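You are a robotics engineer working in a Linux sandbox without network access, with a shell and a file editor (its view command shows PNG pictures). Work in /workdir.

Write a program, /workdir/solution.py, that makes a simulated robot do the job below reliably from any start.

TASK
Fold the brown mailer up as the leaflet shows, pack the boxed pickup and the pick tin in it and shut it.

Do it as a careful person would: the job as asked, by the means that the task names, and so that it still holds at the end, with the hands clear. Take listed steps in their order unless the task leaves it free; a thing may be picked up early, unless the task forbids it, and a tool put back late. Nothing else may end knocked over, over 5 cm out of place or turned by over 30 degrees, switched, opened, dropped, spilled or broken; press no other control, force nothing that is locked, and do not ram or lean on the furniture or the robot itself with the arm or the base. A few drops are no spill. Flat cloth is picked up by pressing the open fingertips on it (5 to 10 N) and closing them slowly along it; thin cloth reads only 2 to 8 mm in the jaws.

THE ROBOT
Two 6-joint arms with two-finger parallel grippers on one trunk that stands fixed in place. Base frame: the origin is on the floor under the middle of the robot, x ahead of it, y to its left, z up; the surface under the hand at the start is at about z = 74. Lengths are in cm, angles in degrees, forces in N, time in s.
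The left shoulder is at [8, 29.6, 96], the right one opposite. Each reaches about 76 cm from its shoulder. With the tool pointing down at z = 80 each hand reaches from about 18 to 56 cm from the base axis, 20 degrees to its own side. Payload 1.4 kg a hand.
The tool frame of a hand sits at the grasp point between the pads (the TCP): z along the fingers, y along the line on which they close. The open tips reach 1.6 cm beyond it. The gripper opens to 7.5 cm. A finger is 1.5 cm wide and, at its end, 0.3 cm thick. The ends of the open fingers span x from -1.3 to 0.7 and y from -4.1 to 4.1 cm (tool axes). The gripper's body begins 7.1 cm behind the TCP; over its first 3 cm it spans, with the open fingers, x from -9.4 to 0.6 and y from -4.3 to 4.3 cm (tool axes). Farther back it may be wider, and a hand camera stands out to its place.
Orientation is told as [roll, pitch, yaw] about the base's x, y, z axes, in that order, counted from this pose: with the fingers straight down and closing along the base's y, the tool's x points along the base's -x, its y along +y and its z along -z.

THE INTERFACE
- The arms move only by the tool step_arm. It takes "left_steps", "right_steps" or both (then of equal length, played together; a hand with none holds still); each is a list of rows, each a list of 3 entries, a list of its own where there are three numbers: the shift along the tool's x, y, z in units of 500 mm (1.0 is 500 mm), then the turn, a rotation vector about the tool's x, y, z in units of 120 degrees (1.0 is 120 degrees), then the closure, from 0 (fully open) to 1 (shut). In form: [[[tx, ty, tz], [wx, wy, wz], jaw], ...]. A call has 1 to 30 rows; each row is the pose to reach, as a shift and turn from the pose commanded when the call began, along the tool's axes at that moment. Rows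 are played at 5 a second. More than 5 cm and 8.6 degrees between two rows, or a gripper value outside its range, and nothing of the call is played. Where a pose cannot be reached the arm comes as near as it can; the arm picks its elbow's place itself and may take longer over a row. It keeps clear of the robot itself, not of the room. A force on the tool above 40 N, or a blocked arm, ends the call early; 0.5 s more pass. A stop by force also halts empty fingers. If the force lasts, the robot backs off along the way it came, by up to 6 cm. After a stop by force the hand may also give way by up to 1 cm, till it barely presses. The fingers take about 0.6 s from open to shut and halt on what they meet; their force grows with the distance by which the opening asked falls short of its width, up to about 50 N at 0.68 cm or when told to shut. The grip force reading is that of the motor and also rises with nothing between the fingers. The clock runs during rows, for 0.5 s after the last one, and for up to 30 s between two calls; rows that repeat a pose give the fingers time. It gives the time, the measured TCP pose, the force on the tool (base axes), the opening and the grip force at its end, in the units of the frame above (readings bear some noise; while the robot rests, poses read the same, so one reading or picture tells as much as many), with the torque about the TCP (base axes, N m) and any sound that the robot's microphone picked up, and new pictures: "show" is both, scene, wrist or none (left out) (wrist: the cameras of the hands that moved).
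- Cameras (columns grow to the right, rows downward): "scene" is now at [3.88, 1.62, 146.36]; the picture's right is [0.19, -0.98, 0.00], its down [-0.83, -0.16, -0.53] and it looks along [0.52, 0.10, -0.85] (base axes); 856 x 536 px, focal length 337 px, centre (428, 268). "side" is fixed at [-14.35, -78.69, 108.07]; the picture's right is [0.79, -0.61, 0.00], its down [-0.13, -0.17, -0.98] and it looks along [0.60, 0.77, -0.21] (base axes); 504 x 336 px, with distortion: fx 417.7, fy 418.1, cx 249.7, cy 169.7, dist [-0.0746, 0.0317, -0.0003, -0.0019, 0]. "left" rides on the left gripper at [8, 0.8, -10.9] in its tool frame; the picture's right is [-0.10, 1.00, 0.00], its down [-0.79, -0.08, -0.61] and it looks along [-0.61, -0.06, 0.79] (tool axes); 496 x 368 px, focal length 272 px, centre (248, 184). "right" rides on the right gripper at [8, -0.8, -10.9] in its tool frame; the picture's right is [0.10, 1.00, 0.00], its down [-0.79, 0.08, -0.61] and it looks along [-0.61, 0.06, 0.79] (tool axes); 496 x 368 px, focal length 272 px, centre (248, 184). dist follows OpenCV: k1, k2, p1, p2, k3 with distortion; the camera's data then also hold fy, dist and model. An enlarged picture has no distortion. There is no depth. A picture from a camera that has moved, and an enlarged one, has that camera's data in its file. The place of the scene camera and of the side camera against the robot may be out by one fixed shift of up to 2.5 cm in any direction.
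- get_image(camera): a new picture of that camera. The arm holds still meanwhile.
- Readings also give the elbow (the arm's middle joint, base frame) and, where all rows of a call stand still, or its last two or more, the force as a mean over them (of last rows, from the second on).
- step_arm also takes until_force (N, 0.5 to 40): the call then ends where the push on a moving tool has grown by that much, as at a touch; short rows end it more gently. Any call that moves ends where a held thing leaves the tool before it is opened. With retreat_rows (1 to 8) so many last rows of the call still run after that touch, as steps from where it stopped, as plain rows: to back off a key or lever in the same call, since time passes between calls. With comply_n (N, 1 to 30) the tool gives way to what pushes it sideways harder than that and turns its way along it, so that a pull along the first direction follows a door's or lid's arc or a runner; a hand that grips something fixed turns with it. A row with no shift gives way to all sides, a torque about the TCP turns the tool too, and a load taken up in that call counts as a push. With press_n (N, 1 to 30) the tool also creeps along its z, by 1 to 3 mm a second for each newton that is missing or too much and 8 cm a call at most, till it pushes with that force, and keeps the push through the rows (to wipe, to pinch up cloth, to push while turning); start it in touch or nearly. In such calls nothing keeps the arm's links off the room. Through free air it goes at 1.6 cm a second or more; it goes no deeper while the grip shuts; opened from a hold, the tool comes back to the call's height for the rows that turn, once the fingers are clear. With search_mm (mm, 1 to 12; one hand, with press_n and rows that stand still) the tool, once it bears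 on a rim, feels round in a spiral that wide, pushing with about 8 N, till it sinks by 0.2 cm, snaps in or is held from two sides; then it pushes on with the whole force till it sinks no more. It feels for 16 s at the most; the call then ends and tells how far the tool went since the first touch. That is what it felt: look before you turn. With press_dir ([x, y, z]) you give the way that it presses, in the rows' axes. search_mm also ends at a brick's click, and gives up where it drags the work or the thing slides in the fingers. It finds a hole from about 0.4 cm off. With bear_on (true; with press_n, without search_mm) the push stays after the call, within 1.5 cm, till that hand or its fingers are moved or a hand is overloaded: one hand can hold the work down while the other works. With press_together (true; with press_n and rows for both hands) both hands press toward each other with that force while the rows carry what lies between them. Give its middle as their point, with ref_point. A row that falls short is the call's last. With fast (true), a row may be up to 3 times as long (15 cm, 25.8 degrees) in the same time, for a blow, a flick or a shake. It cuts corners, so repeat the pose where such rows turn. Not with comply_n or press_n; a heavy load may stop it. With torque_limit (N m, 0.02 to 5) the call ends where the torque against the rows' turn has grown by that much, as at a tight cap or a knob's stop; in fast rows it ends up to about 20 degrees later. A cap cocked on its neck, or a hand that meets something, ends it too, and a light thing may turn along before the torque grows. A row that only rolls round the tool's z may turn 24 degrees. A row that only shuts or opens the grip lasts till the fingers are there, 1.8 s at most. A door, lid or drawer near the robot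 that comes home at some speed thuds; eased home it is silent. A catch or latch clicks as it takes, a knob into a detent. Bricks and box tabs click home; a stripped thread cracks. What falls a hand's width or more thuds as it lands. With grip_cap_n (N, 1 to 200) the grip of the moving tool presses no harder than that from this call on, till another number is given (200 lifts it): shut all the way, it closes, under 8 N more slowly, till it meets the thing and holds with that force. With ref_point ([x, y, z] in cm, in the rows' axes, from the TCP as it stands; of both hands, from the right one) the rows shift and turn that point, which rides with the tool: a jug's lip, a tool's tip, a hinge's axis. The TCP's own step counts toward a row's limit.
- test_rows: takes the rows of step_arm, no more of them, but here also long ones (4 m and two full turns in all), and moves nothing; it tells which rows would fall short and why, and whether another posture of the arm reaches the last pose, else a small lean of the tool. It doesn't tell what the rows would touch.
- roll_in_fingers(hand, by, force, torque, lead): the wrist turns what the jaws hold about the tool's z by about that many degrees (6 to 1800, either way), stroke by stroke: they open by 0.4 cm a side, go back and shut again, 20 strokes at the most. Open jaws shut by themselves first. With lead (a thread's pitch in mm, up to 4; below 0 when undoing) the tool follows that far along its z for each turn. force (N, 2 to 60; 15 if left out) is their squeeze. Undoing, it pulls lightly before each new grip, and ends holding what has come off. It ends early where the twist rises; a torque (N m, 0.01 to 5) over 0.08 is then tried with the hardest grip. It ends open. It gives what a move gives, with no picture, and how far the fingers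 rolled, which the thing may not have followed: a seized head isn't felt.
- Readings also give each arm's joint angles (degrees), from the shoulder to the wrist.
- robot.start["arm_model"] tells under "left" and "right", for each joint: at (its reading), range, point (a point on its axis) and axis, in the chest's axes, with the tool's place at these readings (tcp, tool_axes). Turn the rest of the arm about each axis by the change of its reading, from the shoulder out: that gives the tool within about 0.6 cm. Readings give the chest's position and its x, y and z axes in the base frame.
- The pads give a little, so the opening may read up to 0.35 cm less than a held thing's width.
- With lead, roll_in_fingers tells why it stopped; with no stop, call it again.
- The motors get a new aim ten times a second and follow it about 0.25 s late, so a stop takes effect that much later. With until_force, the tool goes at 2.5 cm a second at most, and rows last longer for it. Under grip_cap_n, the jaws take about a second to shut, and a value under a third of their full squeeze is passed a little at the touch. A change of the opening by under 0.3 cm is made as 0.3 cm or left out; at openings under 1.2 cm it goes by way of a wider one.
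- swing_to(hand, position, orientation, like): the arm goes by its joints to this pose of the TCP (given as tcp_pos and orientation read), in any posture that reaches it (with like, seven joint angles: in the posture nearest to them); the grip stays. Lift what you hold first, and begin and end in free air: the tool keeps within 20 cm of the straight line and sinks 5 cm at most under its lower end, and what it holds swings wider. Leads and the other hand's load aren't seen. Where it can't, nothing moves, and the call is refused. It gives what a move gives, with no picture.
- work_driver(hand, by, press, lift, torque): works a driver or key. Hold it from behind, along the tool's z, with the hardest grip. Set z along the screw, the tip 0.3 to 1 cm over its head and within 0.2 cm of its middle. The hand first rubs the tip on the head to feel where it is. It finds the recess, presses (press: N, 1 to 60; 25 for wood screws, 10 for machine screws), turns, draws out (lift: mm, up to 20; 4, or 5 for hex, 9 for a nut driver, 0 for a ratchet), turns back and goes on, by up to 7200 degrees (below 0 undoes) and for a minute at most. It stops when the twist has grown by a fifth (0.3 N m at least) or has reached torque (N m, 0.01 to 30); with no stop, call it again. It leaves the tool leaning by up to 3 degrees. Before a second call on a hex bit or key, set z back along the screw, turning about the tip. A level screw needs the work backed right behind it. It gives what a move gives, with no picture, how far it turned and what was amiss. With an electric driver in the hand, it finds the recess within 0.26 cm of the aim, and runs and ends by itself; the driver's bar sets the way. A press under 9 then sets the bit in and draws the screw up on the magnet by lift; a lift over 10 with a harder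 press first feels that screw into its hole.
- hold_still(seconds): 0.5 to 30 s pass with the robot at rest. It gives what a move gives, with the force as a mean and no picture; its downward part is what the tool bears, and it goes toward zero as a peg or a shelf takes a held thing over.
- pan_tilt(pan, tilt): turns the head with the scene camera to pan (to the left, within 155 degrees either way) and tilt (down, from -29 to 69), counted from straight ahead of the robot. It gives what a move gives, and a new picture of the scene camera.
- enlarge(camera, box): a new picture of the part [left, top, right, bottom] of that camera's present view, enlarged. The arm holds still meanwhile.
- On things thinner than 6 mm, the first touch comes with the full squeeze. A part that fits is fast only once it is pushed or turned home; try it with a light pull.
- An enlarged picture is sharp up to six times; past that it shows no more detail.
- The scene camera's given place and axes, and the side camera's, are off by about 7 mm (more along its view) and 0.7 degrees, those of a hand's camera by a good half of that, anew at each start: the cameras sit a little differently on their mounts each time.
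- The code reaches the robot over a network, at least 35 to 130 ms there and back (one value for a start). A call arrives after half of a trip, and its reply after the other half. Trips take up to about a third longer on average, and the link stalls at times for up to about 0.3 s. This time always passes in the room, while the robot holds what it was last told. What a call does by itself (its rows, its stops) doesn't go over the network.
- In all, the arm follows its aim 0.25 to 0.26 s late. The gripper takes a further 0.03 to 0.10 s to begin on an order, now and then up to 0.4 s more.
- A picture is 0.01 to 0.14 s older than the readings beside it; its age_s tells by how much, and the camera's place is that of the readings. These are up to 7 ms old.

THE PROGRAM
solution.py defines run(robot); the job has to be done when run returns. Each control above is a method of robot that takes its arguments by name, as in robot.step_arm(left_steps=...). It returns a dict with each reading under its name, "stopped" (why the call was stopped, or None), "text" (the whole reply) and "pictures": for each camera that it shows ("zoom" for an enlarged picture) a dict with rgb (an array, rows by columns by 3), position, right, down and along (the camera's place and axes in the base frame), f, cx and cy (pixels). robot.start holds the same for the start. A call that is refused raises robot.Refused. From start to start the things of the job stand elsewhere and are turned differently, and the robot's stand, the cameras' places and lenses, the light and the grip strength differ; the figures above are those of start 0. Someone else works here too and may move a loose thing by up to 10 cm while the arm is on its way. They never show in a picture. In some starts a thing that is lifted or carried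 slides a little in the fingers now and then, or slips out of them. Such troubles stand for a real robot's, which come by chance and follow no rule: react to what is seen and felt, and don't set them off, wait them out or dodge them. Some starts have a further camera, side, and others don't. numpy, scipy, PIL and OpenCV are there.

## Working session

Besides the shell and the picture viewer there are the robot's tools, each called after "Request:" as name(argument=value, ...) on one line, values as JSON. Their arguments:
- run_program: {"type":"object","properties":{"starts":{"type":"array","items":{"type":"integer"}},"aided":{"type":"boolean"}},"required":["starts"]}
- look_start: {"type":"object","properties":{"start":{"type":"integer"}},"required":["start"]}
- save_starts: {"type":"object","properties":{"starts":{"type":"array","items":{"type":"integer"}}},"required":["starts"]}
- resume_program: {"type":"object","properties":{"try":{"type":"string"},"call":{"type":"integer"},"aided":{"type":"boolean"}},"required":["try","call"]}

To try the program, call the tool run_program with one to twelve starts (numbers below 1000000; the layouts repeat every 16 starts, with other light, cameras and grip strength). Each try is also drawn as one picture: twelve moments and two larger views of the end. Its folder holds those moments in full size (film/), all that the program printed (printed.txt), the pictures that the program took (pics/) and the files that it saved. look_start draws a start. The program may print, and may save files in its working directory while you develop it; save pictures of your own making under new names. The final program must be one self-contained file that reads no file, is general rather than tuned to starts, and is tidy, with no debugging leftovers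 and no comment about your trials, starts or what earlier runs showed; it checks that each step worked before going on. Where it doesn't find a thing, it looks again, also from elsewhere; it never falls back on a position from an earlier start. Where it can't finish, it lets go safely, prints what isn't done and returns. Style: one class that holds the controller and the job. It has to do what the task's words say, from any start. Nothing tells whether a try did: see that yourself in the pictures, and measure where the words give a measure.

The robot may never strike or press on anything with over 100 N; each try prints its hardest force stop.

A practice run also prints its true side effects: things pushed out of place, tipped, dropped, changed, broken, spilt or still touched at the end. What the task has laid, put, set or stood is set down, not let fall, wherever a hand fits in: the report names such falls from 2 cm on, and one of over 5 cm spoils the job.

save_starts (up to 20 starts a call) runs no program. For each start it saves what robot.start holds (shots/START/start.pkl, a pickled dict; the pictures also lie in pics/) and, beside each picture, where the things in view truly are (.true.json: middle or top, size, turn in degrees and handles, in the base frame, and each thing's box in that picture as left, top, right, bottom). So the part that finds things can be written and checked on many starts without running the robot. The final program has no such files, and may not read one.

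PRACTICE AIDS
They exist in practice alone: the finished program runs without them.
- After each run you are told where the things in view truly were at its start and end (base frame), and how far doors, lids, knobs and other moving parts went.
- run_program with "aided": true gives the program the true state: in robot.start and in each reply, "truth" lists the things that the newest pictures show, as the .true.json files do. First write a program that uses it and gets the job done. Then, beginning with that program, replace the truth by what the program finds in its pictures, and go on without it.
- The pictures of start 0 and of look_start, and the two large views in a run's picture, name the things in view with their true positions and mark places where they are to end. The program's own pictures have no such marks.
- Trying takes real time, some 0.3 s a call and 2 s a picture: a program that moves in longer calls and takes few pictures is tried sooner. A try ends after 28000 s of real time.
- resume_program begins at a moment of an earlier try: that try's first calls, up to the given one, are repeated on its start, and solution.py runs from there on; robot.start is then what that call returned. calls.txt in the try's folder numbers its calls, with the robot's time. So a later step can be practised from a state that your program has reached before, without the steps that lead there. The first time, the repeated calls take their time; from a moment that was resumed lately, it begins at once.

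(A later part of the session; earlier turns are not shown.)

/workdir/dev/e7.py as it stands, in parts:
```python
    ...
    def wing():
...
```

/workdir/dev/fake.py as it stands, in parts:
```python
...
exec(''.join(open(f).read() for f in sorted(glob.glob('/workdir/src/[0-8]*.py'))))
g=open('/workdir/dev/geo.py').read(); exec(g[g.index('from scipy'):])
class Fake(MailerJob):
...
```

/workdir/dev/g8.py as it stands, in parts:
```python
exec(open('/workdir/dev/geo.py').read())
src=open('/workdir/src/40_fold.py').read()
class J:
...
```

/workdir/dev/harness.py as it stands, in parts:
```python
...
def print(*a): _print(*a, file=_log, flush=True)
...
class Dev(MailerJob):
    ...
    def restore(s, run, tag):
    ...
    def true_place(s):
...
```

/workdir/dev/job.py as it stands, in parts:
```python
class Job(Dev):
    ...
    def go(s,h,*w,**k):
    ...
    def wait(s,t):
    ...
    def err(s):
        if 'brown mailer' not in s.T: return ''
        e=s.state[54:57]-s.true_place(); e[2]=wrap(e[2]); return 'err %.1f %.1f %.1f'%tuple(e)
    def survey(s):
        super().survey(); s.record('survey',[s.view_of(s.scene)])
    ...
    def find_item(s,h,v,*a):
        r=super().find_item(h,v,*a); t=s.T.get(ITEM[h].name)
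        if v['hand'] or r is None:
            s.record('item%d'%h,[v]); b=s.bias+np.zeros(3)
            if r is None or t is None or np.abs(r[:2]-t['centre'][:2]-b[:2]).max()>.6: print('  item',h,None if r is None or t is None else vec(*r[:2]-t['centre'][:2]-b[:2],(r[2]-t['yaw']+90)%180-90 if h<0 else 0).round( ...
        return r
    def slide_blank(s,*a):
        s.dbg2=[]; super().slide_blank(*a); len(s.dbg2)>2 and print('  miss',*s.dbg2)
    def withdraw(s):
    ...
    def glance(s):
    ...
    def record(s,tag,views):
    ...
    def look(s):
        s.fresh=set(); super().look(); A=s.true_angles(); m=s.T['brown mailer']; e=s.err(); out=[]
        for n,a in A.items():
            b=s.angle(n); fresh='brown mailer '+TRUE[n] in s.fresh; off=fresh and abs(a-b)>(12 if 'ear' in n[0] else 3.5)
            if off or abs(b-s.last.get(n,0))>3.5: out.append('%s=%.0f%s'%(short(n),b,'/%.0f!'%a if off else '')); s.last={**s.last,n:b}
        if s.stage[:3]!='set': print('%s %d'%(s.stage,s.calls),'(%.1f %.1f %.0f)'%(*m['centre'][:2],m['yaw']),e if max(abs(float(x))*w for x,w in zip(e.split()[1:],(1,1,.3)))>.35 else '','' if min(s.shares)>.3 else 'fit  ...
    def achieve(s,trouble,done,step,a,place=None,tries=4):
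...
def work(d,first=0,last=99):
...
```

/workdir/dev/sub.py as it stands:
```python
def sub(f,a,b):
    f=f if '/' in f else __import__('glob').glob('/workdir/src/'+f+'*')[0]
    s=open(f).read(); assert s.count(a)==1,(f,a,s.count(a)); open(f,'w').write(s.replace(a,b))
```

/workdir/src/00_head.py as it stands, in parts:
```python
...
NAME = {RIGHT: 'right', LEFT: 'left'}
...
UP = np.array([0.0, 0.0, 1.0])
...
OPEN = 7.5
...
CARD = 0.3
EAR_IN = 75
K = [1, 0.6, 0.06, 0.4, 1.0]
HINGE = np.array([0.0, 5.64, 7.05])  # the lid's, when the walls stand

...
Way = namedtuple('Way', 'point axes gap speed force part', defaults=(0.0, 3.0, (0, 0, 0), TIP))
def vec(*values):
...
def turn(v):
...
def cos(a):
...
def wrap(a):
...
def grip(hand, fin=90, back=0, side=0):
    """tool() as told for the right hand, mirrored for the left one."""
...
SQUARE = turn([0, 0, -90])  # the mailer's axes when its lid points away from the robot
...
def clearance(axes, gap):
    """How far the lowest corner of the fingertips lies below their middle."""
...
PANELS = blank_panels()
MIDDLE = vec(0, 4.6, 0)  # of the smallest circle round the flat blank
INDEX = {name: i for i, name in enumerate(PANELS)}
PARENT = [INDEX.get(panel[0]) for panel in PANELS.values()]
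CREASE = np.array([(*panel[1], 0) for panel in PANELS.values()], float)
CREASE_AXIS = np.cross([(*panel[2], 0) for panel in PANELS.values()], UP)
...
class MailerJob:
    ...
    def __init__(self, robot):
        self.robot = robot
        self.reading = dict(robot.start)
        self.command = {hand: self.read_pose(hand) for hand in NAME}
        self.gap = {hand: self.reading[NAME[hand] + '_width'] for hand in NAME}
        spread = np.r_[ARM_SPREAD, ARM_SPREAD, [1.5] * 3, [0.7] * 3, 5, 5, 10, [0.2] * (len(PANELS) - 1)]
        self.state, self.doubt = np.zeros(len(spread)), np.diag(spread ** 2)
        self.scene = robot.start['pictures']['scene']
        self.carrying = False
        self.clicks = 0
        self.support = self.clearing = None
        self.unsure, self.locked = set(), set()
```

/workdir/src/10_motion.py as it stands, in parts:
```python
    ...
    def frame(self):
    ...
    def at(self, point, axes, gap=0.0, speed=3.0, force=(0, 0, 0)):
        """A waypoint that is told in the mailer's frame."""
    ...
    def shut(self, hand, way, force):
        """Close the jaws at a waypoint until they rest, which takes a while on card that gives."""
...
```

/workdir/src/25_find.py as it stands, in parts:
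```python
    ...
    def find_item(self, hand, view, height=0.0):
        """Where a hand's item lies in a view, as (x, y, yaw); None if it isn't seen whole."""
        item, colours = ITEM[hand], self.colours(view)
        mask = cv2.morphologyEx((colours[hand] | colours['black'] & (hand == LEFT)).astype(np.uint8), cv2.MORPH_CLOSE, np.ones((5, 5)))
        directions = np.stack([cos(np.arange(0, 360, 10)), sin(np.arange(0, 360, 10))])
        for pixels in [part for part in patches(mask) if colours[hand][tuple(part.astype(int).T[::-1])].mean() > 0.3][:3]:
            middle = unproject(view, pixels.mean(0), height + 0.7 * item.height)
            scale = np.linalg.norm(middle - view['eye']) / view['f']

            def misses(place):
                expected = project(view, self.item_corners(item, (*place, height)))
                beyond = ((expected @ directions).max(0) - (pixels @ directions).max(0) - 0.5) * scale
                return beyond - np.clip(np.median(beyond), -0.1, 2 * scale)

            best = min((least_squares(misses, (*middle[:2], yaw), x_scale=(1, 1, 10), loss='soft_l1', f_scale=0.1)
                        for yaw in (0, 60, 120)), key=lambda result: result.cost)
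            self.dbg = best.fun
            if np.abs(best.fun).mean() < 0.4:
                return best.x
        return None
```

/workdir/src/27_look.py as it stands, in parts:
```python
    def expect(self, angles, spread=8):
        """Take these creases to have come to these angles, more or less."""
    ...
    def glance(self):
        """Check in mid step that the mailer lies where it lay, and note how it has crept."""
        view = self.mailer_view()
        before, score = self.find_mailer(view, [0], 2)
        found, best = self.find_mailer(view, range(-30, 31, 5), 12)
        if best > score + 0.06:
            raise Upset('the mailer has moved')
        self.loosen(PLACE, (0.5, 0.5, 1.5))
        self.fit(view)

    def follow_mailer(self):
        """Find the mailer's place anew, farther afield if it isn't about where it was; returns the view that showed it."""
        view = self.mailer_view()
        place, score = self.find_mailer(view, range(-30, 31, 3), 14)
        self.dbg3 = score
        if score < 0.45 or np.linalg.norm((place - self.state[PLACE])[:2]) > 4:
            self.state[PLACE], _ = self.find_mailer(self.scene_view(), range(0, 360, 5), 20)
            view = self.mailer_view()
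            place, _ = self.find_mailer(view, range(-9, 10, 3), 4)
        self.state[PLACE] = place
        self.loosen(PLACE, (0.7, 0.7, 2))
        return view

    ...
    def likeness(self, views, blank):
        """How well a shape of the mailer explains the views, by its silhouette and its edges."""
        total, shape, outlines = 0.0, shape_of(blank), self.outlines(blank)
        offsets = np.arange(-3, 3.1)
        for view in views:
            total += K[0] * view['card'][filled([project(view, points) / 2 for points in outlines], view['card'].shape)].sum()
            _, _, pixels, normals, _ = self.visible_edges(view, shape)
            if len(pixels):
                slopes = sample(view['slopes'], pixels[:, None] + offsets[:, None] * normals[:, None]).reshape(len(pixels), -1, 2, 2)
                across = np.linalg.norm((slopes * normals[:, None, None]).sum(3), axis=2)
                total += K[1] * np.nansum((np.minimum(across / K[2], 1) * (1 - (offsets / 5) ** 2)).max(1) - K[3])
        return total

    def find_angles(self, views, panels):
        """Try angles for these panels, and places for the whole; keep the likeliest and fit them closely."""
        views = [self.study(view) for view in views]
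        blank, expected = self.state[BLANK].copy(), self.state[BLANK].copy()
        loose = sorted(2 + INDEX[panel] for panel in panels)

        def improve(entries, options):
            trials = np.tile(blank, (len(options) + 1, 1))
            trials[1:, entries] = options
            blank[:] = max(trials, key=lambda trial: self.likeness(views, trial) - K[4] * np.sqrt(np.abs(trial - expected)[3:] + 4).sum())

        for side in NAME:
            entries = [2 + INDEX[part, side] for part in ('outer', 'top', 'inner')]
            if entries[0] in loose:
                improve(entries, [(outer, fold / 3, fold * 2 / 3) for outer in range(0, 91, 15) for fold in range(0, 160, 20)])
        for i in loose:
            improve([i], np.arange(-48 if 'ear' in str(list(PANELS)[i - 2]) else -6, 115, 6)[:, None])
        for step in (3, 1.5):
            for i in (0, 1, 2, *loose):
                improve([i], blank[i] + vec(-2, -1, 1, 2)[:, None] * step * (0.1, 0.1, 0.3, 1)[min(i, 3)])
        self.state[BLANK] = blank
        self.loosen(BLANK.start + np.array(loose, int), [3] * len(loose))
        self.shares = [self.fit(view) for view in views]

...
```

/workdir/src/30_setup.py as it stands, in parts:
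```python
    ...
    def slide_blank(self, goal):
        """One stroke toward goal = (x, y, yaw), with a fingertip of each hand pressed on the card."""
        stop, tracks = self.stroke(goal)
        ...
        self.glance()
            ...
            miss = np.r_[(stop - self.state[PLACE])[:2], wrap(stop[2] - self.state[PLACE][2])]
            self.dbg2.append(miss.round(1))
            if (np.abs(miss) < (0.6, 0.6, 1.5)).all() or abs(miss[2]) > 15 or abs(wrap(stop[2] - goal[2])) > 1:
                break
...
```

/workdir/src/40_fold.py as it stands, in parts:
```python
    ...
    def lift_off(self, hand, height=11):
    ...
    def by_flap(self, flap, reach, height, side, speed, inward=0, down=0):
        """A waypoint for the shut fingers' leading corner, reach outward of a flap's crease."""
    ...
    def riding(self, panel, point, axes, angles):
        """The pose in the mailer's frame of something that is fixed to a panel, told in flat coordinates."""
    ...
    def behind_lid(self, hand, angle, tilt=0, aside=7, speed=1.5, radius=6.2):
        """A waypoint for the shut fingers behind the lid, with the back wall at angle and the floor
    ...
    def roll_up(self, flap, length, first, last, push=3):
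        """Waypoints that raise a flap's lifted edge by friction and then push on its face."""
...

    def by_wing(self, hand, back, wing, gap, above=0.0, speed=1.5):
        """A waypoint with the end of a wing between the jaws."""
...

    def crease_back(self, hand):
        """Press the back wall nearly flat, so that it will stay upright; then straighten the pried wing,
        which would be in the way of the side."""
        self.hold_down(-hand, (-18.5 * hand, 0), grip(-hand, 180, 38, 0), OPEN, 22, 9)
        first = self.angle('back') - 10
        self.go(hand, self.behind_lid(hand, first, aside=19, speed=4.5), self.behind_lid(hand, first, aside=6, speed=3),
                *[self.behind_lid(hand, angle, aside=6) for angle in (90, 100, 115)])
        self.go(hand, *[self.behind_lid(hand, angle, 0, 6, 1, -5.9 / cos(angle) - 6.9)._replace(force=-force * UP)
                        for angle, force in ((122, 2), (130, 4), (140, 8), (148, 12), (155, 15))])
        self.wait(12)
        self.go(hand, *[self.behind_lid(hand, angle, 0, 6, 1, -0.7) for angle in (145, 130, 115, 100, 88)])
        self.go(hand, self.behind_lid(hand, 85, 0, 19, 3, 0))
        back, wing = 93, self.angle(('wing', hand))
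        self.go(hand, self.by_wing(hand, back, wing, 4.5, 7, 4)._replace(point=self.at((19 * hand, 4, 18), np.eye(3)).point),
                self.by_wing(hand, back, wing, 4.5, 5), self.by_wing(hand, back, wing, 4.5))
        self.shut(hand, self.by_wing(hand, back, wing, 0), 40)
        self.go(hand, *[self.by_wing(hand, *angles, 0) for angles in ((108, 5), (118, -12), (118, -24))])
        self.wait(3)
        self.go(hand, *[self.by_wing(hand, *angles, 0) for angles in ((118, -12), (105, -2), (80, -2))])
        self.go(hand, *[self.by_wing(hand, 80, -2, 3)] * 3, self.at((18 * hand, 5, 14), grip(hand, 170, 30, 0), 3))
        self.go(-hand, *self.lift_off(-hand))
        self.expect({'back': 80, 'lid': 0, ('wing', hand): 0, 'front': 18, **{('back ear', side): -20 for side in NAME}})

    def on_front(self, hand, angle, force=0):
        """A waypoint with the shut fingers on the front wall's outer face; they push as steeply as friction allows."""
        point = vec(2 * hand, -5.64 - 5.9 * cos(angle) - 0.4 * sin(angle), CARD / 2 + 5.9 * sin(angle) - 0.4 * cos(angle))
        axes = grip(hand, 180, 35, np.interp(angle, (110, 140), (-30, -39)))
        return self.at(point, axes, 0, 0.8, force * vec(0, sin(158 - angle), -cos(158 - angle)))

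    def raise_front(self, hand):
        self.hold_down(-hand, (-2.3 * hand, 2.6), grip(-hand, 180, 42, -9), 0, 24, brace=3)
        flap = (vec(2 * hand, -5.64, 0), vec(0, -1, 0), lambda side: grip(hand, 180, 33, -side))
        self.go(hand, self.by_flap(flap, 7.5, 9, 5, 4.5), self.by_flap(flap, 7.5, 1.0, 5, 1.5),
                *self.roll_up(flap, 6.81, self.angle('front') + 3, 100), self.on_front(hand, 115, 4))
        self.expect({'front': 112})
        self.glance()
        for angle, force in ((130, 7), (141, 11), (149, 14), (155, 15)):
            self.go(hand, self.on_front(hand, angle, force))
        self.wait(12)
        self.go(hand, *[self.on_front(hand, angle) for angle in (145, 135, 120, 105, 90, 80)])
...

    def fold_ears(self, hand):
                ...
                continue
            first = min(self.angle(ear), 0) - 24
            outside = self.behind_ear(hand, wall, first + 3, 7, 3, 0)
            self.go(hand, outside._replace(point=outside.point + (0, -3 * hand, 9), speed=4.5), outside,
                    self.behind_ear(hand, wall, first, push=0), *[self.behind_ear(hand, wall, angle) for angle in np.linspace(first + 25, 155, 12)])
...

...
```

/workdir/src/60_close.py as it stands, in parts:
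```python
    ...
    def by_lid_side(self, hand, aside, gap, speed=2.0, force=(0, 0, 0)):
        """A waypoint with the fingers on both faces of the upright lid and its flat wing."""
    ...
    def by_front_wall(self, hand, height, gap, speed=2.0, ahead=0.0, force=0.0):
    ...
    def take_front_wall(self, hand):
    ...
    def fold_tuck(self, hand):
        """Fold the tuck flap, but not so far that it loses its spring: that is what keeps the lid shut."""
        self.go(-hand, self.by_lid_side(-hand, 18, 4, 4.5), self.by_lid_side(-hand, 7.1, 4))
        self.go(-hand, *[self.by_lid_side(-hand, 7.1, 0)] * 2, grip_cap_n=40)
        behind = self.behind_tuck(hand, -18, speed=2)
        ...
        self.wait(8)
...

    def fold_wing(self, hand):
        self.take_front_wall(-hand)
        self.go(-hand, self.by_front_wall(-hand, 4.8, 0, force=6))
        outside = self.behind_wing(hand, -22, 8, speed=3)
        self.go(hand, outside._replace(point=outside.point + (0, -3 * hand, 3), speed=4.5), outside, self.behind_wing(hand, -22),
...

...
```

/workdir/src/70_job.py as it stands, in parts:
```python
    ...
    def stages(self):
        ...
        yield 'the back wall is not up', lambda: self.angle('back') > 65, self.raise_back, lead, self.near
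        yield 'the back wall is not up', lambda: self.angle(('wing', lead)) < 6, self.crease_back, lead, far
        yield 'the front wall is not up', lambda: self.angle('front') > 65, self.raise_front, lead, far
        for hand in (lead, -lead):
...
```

```bash
cd /workdir && cat > /tmp/e.py <<'EOF'
import sys; sys.path.insert(0,'/workdir/dev')
from sub import sub
s=open('/workdir/src/40_fold.py').read()
a=s.index("    def by_wing("); b=s.index("    def on_front(")
s=s[:a]+'''    def crease_back(self, hand):
        """Press the back wall nearly flat, so that it will stay upright."""
        self.hold_down(-hand, (-18.5 * hand, 0), grip(-hand, 180, 38, 0), OPEN, 22, 9)
        first = self.angle('back') - 10
        self.expect({'back': 97, 'lid': 0, 'front': 18, **{('back ear', side): -35 for side in NAME}})
        self.go(hand, self.behind_lid(hand, first, aside=19, speed=4.5), self.behind_lid(hand, first, aside=6, speed=3),
                *[self.behind_lid(hand, angle, aside=6) for angle in (90, 100, 115)])
        self.go(hand, *[self.behind_lid(hand, angle, 0, 6, 1, -5.9 / cos(angle) - 6.9)._replace(force=-force * UP)
                        for angle, force in ((122, 2), (130, 4), (140, 8), (148, 12), (155, 15))])
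        self.wait(12)
        self.go(hand, *[self.behind_lid(hand, angle, 0, 6, 1, -0.7) for angle in (145, 130, 115, 100, 88)])
        self.go(hand, self.behind_lid(hand, 85, 0, 19, 3, 0))
        self.go(-hand, *self.lift_off(-hand))

    def by_wing(self, hand, angles, gap, above=0.0, speed=1.5):
        """A waypoint with the end of a wing between the jaws, for these angles of back wall, lid and wing."""
        axes = turn([-90, 0, 0]) @ grip(hand, 180, 30, 0)
        point, axes = self.riding(('wing', hand), vec(12.8 * hand, 18 + above, 0), axes, zip(('back', 'lid', ('wing', hand)), angles))
        return self.at(point, axes, gap, speed)

    def straighten_wing(self, hand):
        """Bend the pried wing back, or it would be in the way of the side; and stand the back wall up by it."""
        self.hold_down(-hand, (-18.5 * hand, 0), grip(-hand, 180, 38, 0), OPEN, 22, 9)
        first = self.angle('back'), self.angle('lid'), self.angle(('wing', hand))
        above = self.by_wing(hand, first, 5, 5)
        self.go(hand, above._replace(point=above.point + (0, -6 * hand, 1), speed=4.5), above, self.by_wing(hand, first, 5))
        self.shut(hand, self.by_wing(hand, first, 0), 40)
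        self.expect({'back': 80, 'lid': 0, ('wing', hand): 0, **{('back ear', side): -20 for side in NAME}})
        self.go(hand, *[self.by_wing(hand, angles, 0) for angles in ((108, 0, 5), (118, 0, -12), (118, 0, -24))])
        self.wait(3)
        self.go(hand, *[self.by_wing(hand, angles, 0) for angles in ((118, 0, -12), (105, 0, -2), (80, 0, -2))])
        self.go(hand, *[self.by_wing(hand, (80, 0, -2), 3)] * 3, self.at((18 * hand, 5, 14), grip(hand, 170, 30, 0), 3))
        self.go(-hand, *self.lift_off(-hand))

'''+s[b:]
open('/workdir/src/40_fold.py','w').write(s)
sub('70',"""        yield 'the back wall is not up', lambda: self.angle(('wing', lead)) < 6, self.crease_back, lead, far
""","""        yield 'the back wall is not up', lambda: self.angle('back') > 86, self.crease_back, lead, far
        yield ('the back wall is not upright', lambda: self.angle(('wing', lead)) < 6 and self.angle('back') + self.angle('lid') < 95,
               self.straighten_wing, lead, far)
""")
sub('30',"""            self.dbg2.append(miss.round(1))
""","""            self.note_miss(miss, stop)
""")
sub('/workdir/dev/job.py',"""    def slide_blank(s,*a):""","""    def note_miss(s,m,stop):
        t=stop-s.true_place(); t[2]=wrap(t[2]); bad=np.abs((t-m)*(1,1,.3)).max()>.7
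        s.dbg2.append('%s%s'%(m.round(1),'/%s! %.2f'%(t.round(1),s.dbg3) if bad else ''))
        if bad: s.record('slide',[s.lastview])
    def hold_down(s,h,*a,**k):
        super().hold_down(h,*a,**k); F=np.linalg.norm(s.reading[NAME[h]+'_wrist_force'])
        if F>30 or F<8: print('  hold',s.calls,s.stage,'%.0f'%F)
    def slide_blank(s,*a):""")
sub('/workdir/dev/job.py',"len(s.dbg2)>2 and print","(len(s.dbg2)>2 or '!' in ''.join(s.dbg2)) and print")
EOF
python3 /tmp/e.py; cat runs/098_start12/ck_2.txt; cat > dev/r.py <<'EOF'
def run(robot):
    d=Job(robot); d.restore('098_start12','2'); work(d,2,4)
EOF
dev/mk r; cat dev/geo.py | head -40
```

```text
CALL 131
exec(open('/workdir/src/00_head.py').read())
from scipy.spatial import cKDTree
np.set_printoptions(precision=1, suppress=True, linewidth=170)
def short(n): return n if isinstance(n, str) else 'RL'[n[1] < 0] + ''.join(w[0] for w in n[0].split())
def hand_points(hand, gap):
    """tool-frame points (from the TIP) with radii and part names"""
    P=[]
    for h in np.arange(0,8.8,.5):
        lo=np.interp(h,(0,1,3,5,6.5,8.7),(-.5,-1.4,-3.5,-6.5,-10,-9.4)); t=np.interp(h,(0,7.5),(.3,2.3))
        for x in np.linspace(lo,.7,int((.7-lo)/.6)+2):
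            for s in (1,-1):
                for y in (gap/2,min(gap/2+t,4.3)): P.append((x-.1,s*y,-h,0,0 if h<1.6 else 1))
    for h in (8.7,9.7,10.7,11.7):
        for x in np.linspace(-9.4,.6,11):
            for y in np.linspace(-4.3,4.3,9): P.append((x,y,-h,0,2))
    for h in np.arange(13,19,1.5): P.append((-4.34,0,-h,3.6,3))
    for s in np.linspace(0,1,6): P.append((-1+9*s,-.8*hand*s,-15+2.5*s,.6,4))
    P.append((8,-.8*hand,-12.5,2.1,4))
    return np.array(P)
PART=['tip','finger','body','wrist','camera','arm']
def world(hand, place, point, axes, gap):
    o,F=vec(place[0],place[1],TABLE),turn([0,0,place[2]]); tip=o+F@point; A=F@axes
    H=hand_points(hand,gap); pts=tip+H[:,:3]@A.T; q,slack=joints_of(hand,tip-A@TIP,A)
    d=vec(cos(q[0]),sin(q[0]),0); L=lambda a:d*sin(a)+UP*cos(a)
    e=shoulder(hand)+2*d+UPPER_ARM*L(q[1]); w=e+FOREARM*L(q[2]); w2=w+WRIST_LINK*L(q[3])
    arm=np.vstack([np.linspace(e,w,9),np.linspace(w,w2,3),[w2+k*L(q[3]-90) for k in (3,6)]])
    return np.vstack([pts,arm]),np.r_[H[:,3],[3.6]*14],np.r_[H[:,4],[5]*14].astype(int),q,slack
def blank_of(place, angles):
    b=np.r_[place,np.zeros(len(PANELS)-1)]
    for n,a in angles.items(): b[2+INDEX[n]]=a
    return b
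def place_of(panel, angles):
    t,s=shape_of(blank_of((0,0,0),angles)); return t[INDEX[panel]],s[INDEX[panel]]-TABLE*UP
def riding(panel,point,axes,angles):
    t,s=place_of(panel,angles); return t@point+s,t@axes
def panel_dist(i,shape,pts):
    l=(pts-shape[1][i])@shape[0][i]; c=OUTLINE[i][:,:2]; a=np.roll(c,-1,0)-c
    rel=l[:,None,:2]-c; cr=a[:,0]*rel[...,1]-a[:,1]*rel[...,0]; ins=(cr>0).all(1)|(cr<0).all(1)
    t=np.clip((rel*a).sum(2)/(a*a).sum(1),0,1); dd=np.linalg.norm(rel-t[...,None]*a,axis=2).min(1)
    return np.hypot(np.where(ins,0,dd),l[:,2])-.15
```

```bash
cd /workdir && cat > /tmp/e.py <<'EOF'
import sys; sys.path.insert(0,'/workdir/dev')
from sub import sub
sub('30',"""        axes = SQUARE @ grip(hand, 180, 36, np.interp(spot[0], (32, 54), (0, -25)))
        return Way(spot + UP * (CARD + clearance(axes, 0) - 0.25), axes, 0, 2, -7 * UP)""",
"""        axes = SQUARE @ grip(hand, 180, 39, np.interp(spot[0], (26, 32, 54), (18, 0, -25)))
        return Way(spot + UP * (CARD + clearance(axes, 0) - 0.25), axes, 0, 1.3, -7 * UP)""")
EOF
python3 /tmp/e.py; dev/mk r
```

```text
(no output)
```

Request:
resume_program(try="098_start12", call=131, aided=true)

```text
start 12: the program ran to its end; ended at 354 s after 77 calls; force stops 1, the hardest at 55 N; side effects: none; picture: runs/099_start12/film.png
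truly, at the start (base frame, cm): brown mailer middle [28.5, 4.7, 74.1], turned -85.0 degrees; boxed pickup middle [36.3, 35.6, 75.3], turned -163.0 degrees; brown mailer inside top [28.9, 4.7, 74.3], turned -85.0 degrees; pick tin middle [29.1, -40.1, 74.8], turned -50.0 degrees; brown mailer left back ear middle [36.5, 16.9, 74.1], turned to 0.0 degrees (shut 90.0, open 0.0); brown mailer left outer wall middle [27.5, 17.5, 74.1], turned to -0.0 degrees (shut 90.0, open 0.0); brown mailer left wall top middle [27.1, 21.2, 74.1], turned to 0.0 degrees (shut 90.0, open 0.0); brown mailer left lid wing middle [45.6, 16.9, 74.1], turned to 0.0 degrees (shut 90.0, open 0.0); brown mailer left inner wall middle [26.8, 24.9, 74.1], turned to 0.0 degrees (shut 90.0, open 0.0); brown mailer back wall middle [37.6, 5.5, 74.1], turned to -0.0 degrees (shut 90.0, open 0.0); brown mailer lid middle [46.5, 6.2, 74.1], turned to -0.0 degrees (shut 90.0, open 0.0); brown mailer left front ear middle [18.6, 15.4, 74.1], turned to -0.0 degrees (shut 90.0, open 0.0); brown mailer right outer wall middle [29.6, -8.1, 74.1], turned to -0.0 degrees (shut 90.0, open 0.0); brown mailer right wall top middle [29.9, -11.8, 74.1], turned to 0.0 degrees (shut 90.0, open 0.0); brown mailer right front ear middle [20.5, -7.5, 74.1], turned to -0.0 degrees (shut 90.0, open 0.0); brown mailer right inner wall middle [30.2, -15.5, 74.1], turned to 0.0 degrees (shut 90.0, open 0.0)
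truly, at the end (base frame, cm): brown mailer middle [39.2, 1.0, 74.2], turned -83.0 degrees; boxed pickup middle [42.1, 42.6, 75.3], turned -160.0 degrees; brown mailer inside top [39.6, 1.0, 74.3], turned -83.0 degrees; pick tin middle [29.1, -40.1, 74.8], turned -50.0 degrees; brown mailer left inner wall middle [36.8, 21.2, 74.2], turned to 0.3 degrees (shut 90.0, open 0.0); brown mailer left lid wing middle [45.3, 12.5, 86.4], turned to -0.3 degrees (shut 90.0, open 0.0); brown mailer right inner wall middle [41.6, -19.2, 74.2], turned to 0.0 degrees (shut 90.0, open 0.0); brown mailer left wall top middle [37.2, 17.5, 74.2], turned to 0.2 degrees (shut 90.0, open 0.0); brown mailer right wall top middle [41.1, -15.5, 74.2], turned to 0.5 degrees (shut 90.0, open 0.0); brown mailer right front ear middle [33.5, -10.7, 77.6], turned to -40.6 degrees (shut 90.0, open 0.0); brown mailer left outer wall middle [37.7, 13.7, 74.2], turned to -0.0 degrees (shut 90.0, open 0.0); brown mailer left front ear middle [31.0, 11.0, 77.6], turned to -40.6 degrees (shut 90.0, open 0.0); brown mailer right lid wing middle [48.0, -8.8, 86.4], turned to -3.1 degrees (shut 90.0, open 0.0); brown mailer left back ear middle [45.6, 12.7, 77.2], turned to -40.6 degrees (shut 90.0, open 0.0); brown mailer right outer wall middle [40.7, -11.7, 74.2], turned to 0.1 degrees (shut 90.0, open 0.0); brown mailer right back ear middle [48.0, -9.1, 77.2], turned to -33.3 degrees (shut 90.0, open 0.0)
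truly, parts that move: brown mailer left back ear turns from 90 (shut) to 0 (open) degrees: 0 at the start, -74.9 to 0 on the way, -40.6 at the end; brown mailer left outer wall turns from 90 (shut) to 0 (open) degrees: -0 at the start, -0.8 to 3.4 on the way, -0 at the end; brown mailer left wall top turns from 90 (shut) to 0 (open) degrees: 0 at the start, -0.5 to 1 on the way, 0.2 at the end; brown mailer left lid wing turns from 90 (shut) to 0 (open) degrees: 0 at the start, -0.3 to 0 on the way, -0.3 at the end; brown mailer left inner wall turns from 90 (shut) to 0 (open) degrees: 0 at the start, 0 to 0.5 on the way, 0.3 at the end; brown mailer back wall turns from 90 (shut) to 0 (open) degrees: -0 at the start, -0.3 to 161.3 on the way, 80.8 at the end; brown mailer lid turns from 90 (shut) to 0 (open) degrees: -0 at the start, -0 to 18 on the way, 2.3 at the end; brown mailer left front ear turns from 90 (shut) to 0 (open) degrees: -0 at the start, -71.7 to 0.9 on the way, -40.6 at the end
```

```bash
cd /workdir && dev/l
```

```text
== runs/099_start12
  miss [ 5.5 -0.1  0.5] [ 2.9 -0.1  1.8] [-2.6 -0.6  2.5] [-2.9 -0.3  0.2]
slide_blank 151 (42.3 0.0 -90)    back=77
slide_blank 163 (38.6 -0.2 -90)   
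crease_backR 176 (38.5 0.0 -90)    back=100 Rbe=-35 Lbe=-42
straighten_wingR 190 (38.4 0.2 -90)    back=81 Rw=-3
raise_frontR 208 (39.2 1.0 -83)    front=94 lid=2 Rfe=-39 Lfe=-39
```

```bash
cd /workdir && cat > /tmp/e.py <<'EOF'
import sys; sys.path.insert(0,'/workdir/dev')
from sub import sub
# raise_front: push toward the holder
sub('40','''        self.go(hand, self.by_flap(flap, 7.5, 9, 5, 4.5), self.by_flap(flap, 7.5, 1.0, 5, 1.5),
                *self.roll_up(flap, 6.81, self.angle('front') + 3, 100), self.on_front(hand, 115, 4))
        self.expect({'front': 112})
        self.glance()
        for angle, force in ((130, 7), (141, 11), (149, 14), (155, 15)):
            self.go(hand, self.on_front(hand, angle, force))
''','''        to_holder = self.frame()[1] @ (-2 * hand, 0, 0)
        rising = self.roll_up(flap, 6.81, self.angle('front') + 3, 100) + [self.on_front(hand, 115, 4)]
        self.go(hand, self.by_flap(flap, 7.5, 9, 5, 4.5), self.by_flap(flap, 7.5, 1.0, 5, 1.5),
                *[way._replace(force=way.force + to_holder) for way in rising])
        self.expect({'front': 112})
        self.glance()
        for way in [self.on_front(hand, angle, force) for angle, force in ((130, 7), (141, 11), (149, 14), (155, 15))]:
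            self.go(hand, way._replace(force=way.force + to_holder))
''')
sub('40','''    def raise_front(self, hand):
''','''    def raise_front(self, hand):
        """Raise the front wall and press it nearly flat. The push aims at the holding hand, or the mailer would turn."""
''')
sub('27','''        before, score = self.find_mailer(view, [0], 2)
        found, best = self.find_mailer(view, range(-30, 31, 5), 12)
        if best > score + 0.06:
''','''        if self.find_mailer(view, range(-30, 31, 5), 12)[1] > self.find_mailer(view, (-3, 0, 3), 2)[1] + 0.06:
''')
sub('27',"        self.dbg3 = score\n","")
sub('27',"        self.shares = [self.fit(view) for view in views]","        for view in views:\n            self.fit(view)")
sub('25',"            self.dbg = best.fun\n","")
sub('30',"            self.note_miss(miss, stop)\n","")
sub('00',"K = [1, 0.6, 0.06, 0.4, 1.0]\n","")
sub('27',"total += K[0] * view['card']","total += view['card']")
sub('27',"total += K[1] * np.nansum((np.minimum(across / K[2], 1) * (1 - (offsets / 5) ** 2)).max(1) - K[3])","total += 0.6 * np.nansum((np.minimum(across / 0.06, 1) * (1 - (offsets / 5) ** 2)).max(1) - 0.4)")
sub('27',"- K[4] * np.sqrt","- np.sqrt")
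sub('27',"""        for i in loose:
            improve([i], np.arange(-48 if 'ear' in str(list(PANELS)[i - 2]) else -6, 115, 6)[:, None])""",
"""        for panel in sorted(panels, key=INDEX.get):
            improve([2 + INDEX[panel]], np.arange(-48 if panel in EARS else -6, 115, 6)[:, None])""")
sub('00',"INDEX = {name: i for i, name in enumerate(PANELS)}\n","INDEX = {name: i for i, name in enumerate(PANELS)}\nEARS = [(ear, side) for ear in ('front ear', 'back ear') for side in NAME]\n")
sub('10',"        self.support = self.clearing = None\n","        self.support = self.clearing = self.lead = self.near = self.far = None\n") if 'self.support = self.clearing = None' in open('/workdir/src/10_motion.py').read() else sub('00',"        self.support = self.clearing = None\n","        self.support = self.clearing = self.lead = self.near = self.far = None\n")
sub('40',"""            first = min(self.angle(ear), 0) - 24
""","""            first = min(self.angle(ear), 0) - 24
            self.unsure.add(ear)
""")
sub('60',"""        self.go(-hand, self.by_lid_side(-hand, 18, 4, 4.5), self.by_lid_side(-hand, 7.1, 4))
""","""        self.unsure.add('tuck')
        self.go(-hand, self.by_lid_side(-hand, 18, 4, 4.5), self.by_lid_side(-hand, 7.1, 4))
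""")
sub('60',"""        self.take_front_wall(-hand)
        self.go(-hand, self.by_front_wall(-hand, 4.8, 0, force=6))
""","""        self.unsure.add(('wing', hand))
        self.take_front_wall(-hand)
        self.go(-hand, self.by_front_wall(-hand, 4.8, 0, force=6))
""")
# harness
J='/workdir/dev/job.py'
s=open(J).read()
a=s.index("    def note_miss("); b=s.index("    def hold_down(")
s=s[:a]+'''    sliding=None
    def stroke(s,g):
        r=super().stroke(g); s.sliding=r[0]; return r
    def find_mailer(s,*a):
        r=super().find_mailer(*a); s.dbg3=r[1]; return r
    def fit(s,*a):
        r=super().fit(*a); s.shares=(getattr(s,'shares',[])+[r])[-3:]
        if s.where_fn()=='slide_blank':
            m=s.sliding-s.state[54:57]; m[2]=wrap(m[2]); t=s.sliding-s.true_place(); t[2]=wrap(t[2]); bad=np.abs((t-m)*(1,1,.3)).max()>.7
            s.dbg2.append('%s%s F%.0f,%.0f'%(m.round(1),'/%s! %.2f'%(t.round(1),s.dbg3) if bad else '',*[s.reading[NAME[h]+'_wrist_force'][2] for h in NAME]))
        return r
    def where_fn(s):
        import sys; return sys._getframe(2).f_code.co_name
'''+s[b:]
s=s.replace("""        s.dbg2=[]; super().slide_blank(*a); (len(s.dbg2)>2 or '!' in ''.join(s.dbg2)) and print('  miss',*s.dbg2)""","""        s.dbg2=[]; super().slide_blank(*a); print('  miss',*s.dbg2[:2],'..%d'%len(s.dbg2) if len(s.dbg2)>2 else '')""")
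s=s.replace(""",'%.2f'%np.abs(getattr(s,'dbg',9)).mean())""",")")
s=s.replace("""        e=s.state[54:57]-s.true_place()
        if s.T""","""        if s.stage=='slide_blank': s.dbg2.append('F%.0f,%.0f'%tuple(s.reading[NAME[h]+'_wrist_force'][2] for h in NAME))
        e=s.state[54:57]-s.true_place()
        if s.T""")
s=s.replace("""'' if min(s.shares)>.3 else""","""'' if s.shares[0]>.4 and min(s.shares)>0 else""")
s=s.replace("if off or abs(b-s.last.get(n,0))>3.5:","if off and abs(a-s.last.get((n,'t'),999))>3 or abs(b-s.last.get(n,0))>3.5:").replace("s.last={**s.last,n:b}","s.last={**s.last,n:b,(n,'t'):a}")
open(J,'w').write(s)
EOF
python3 /tmp/e.py; dev/mk full; grep -n "dbg\|shares" src/*
```

```text
src/30_setup.py:102:        shares = np.linspace(0, 1, int(max(np.linalg.norm(middles[1] - middles[0]), abs(twist) / 4) / 2) + 3)
src/30_setup.py:105:                                          @ (hand * spread * across + abs(across[0]) * MIDDLE)) for share in shares] for hand in NAME}
```

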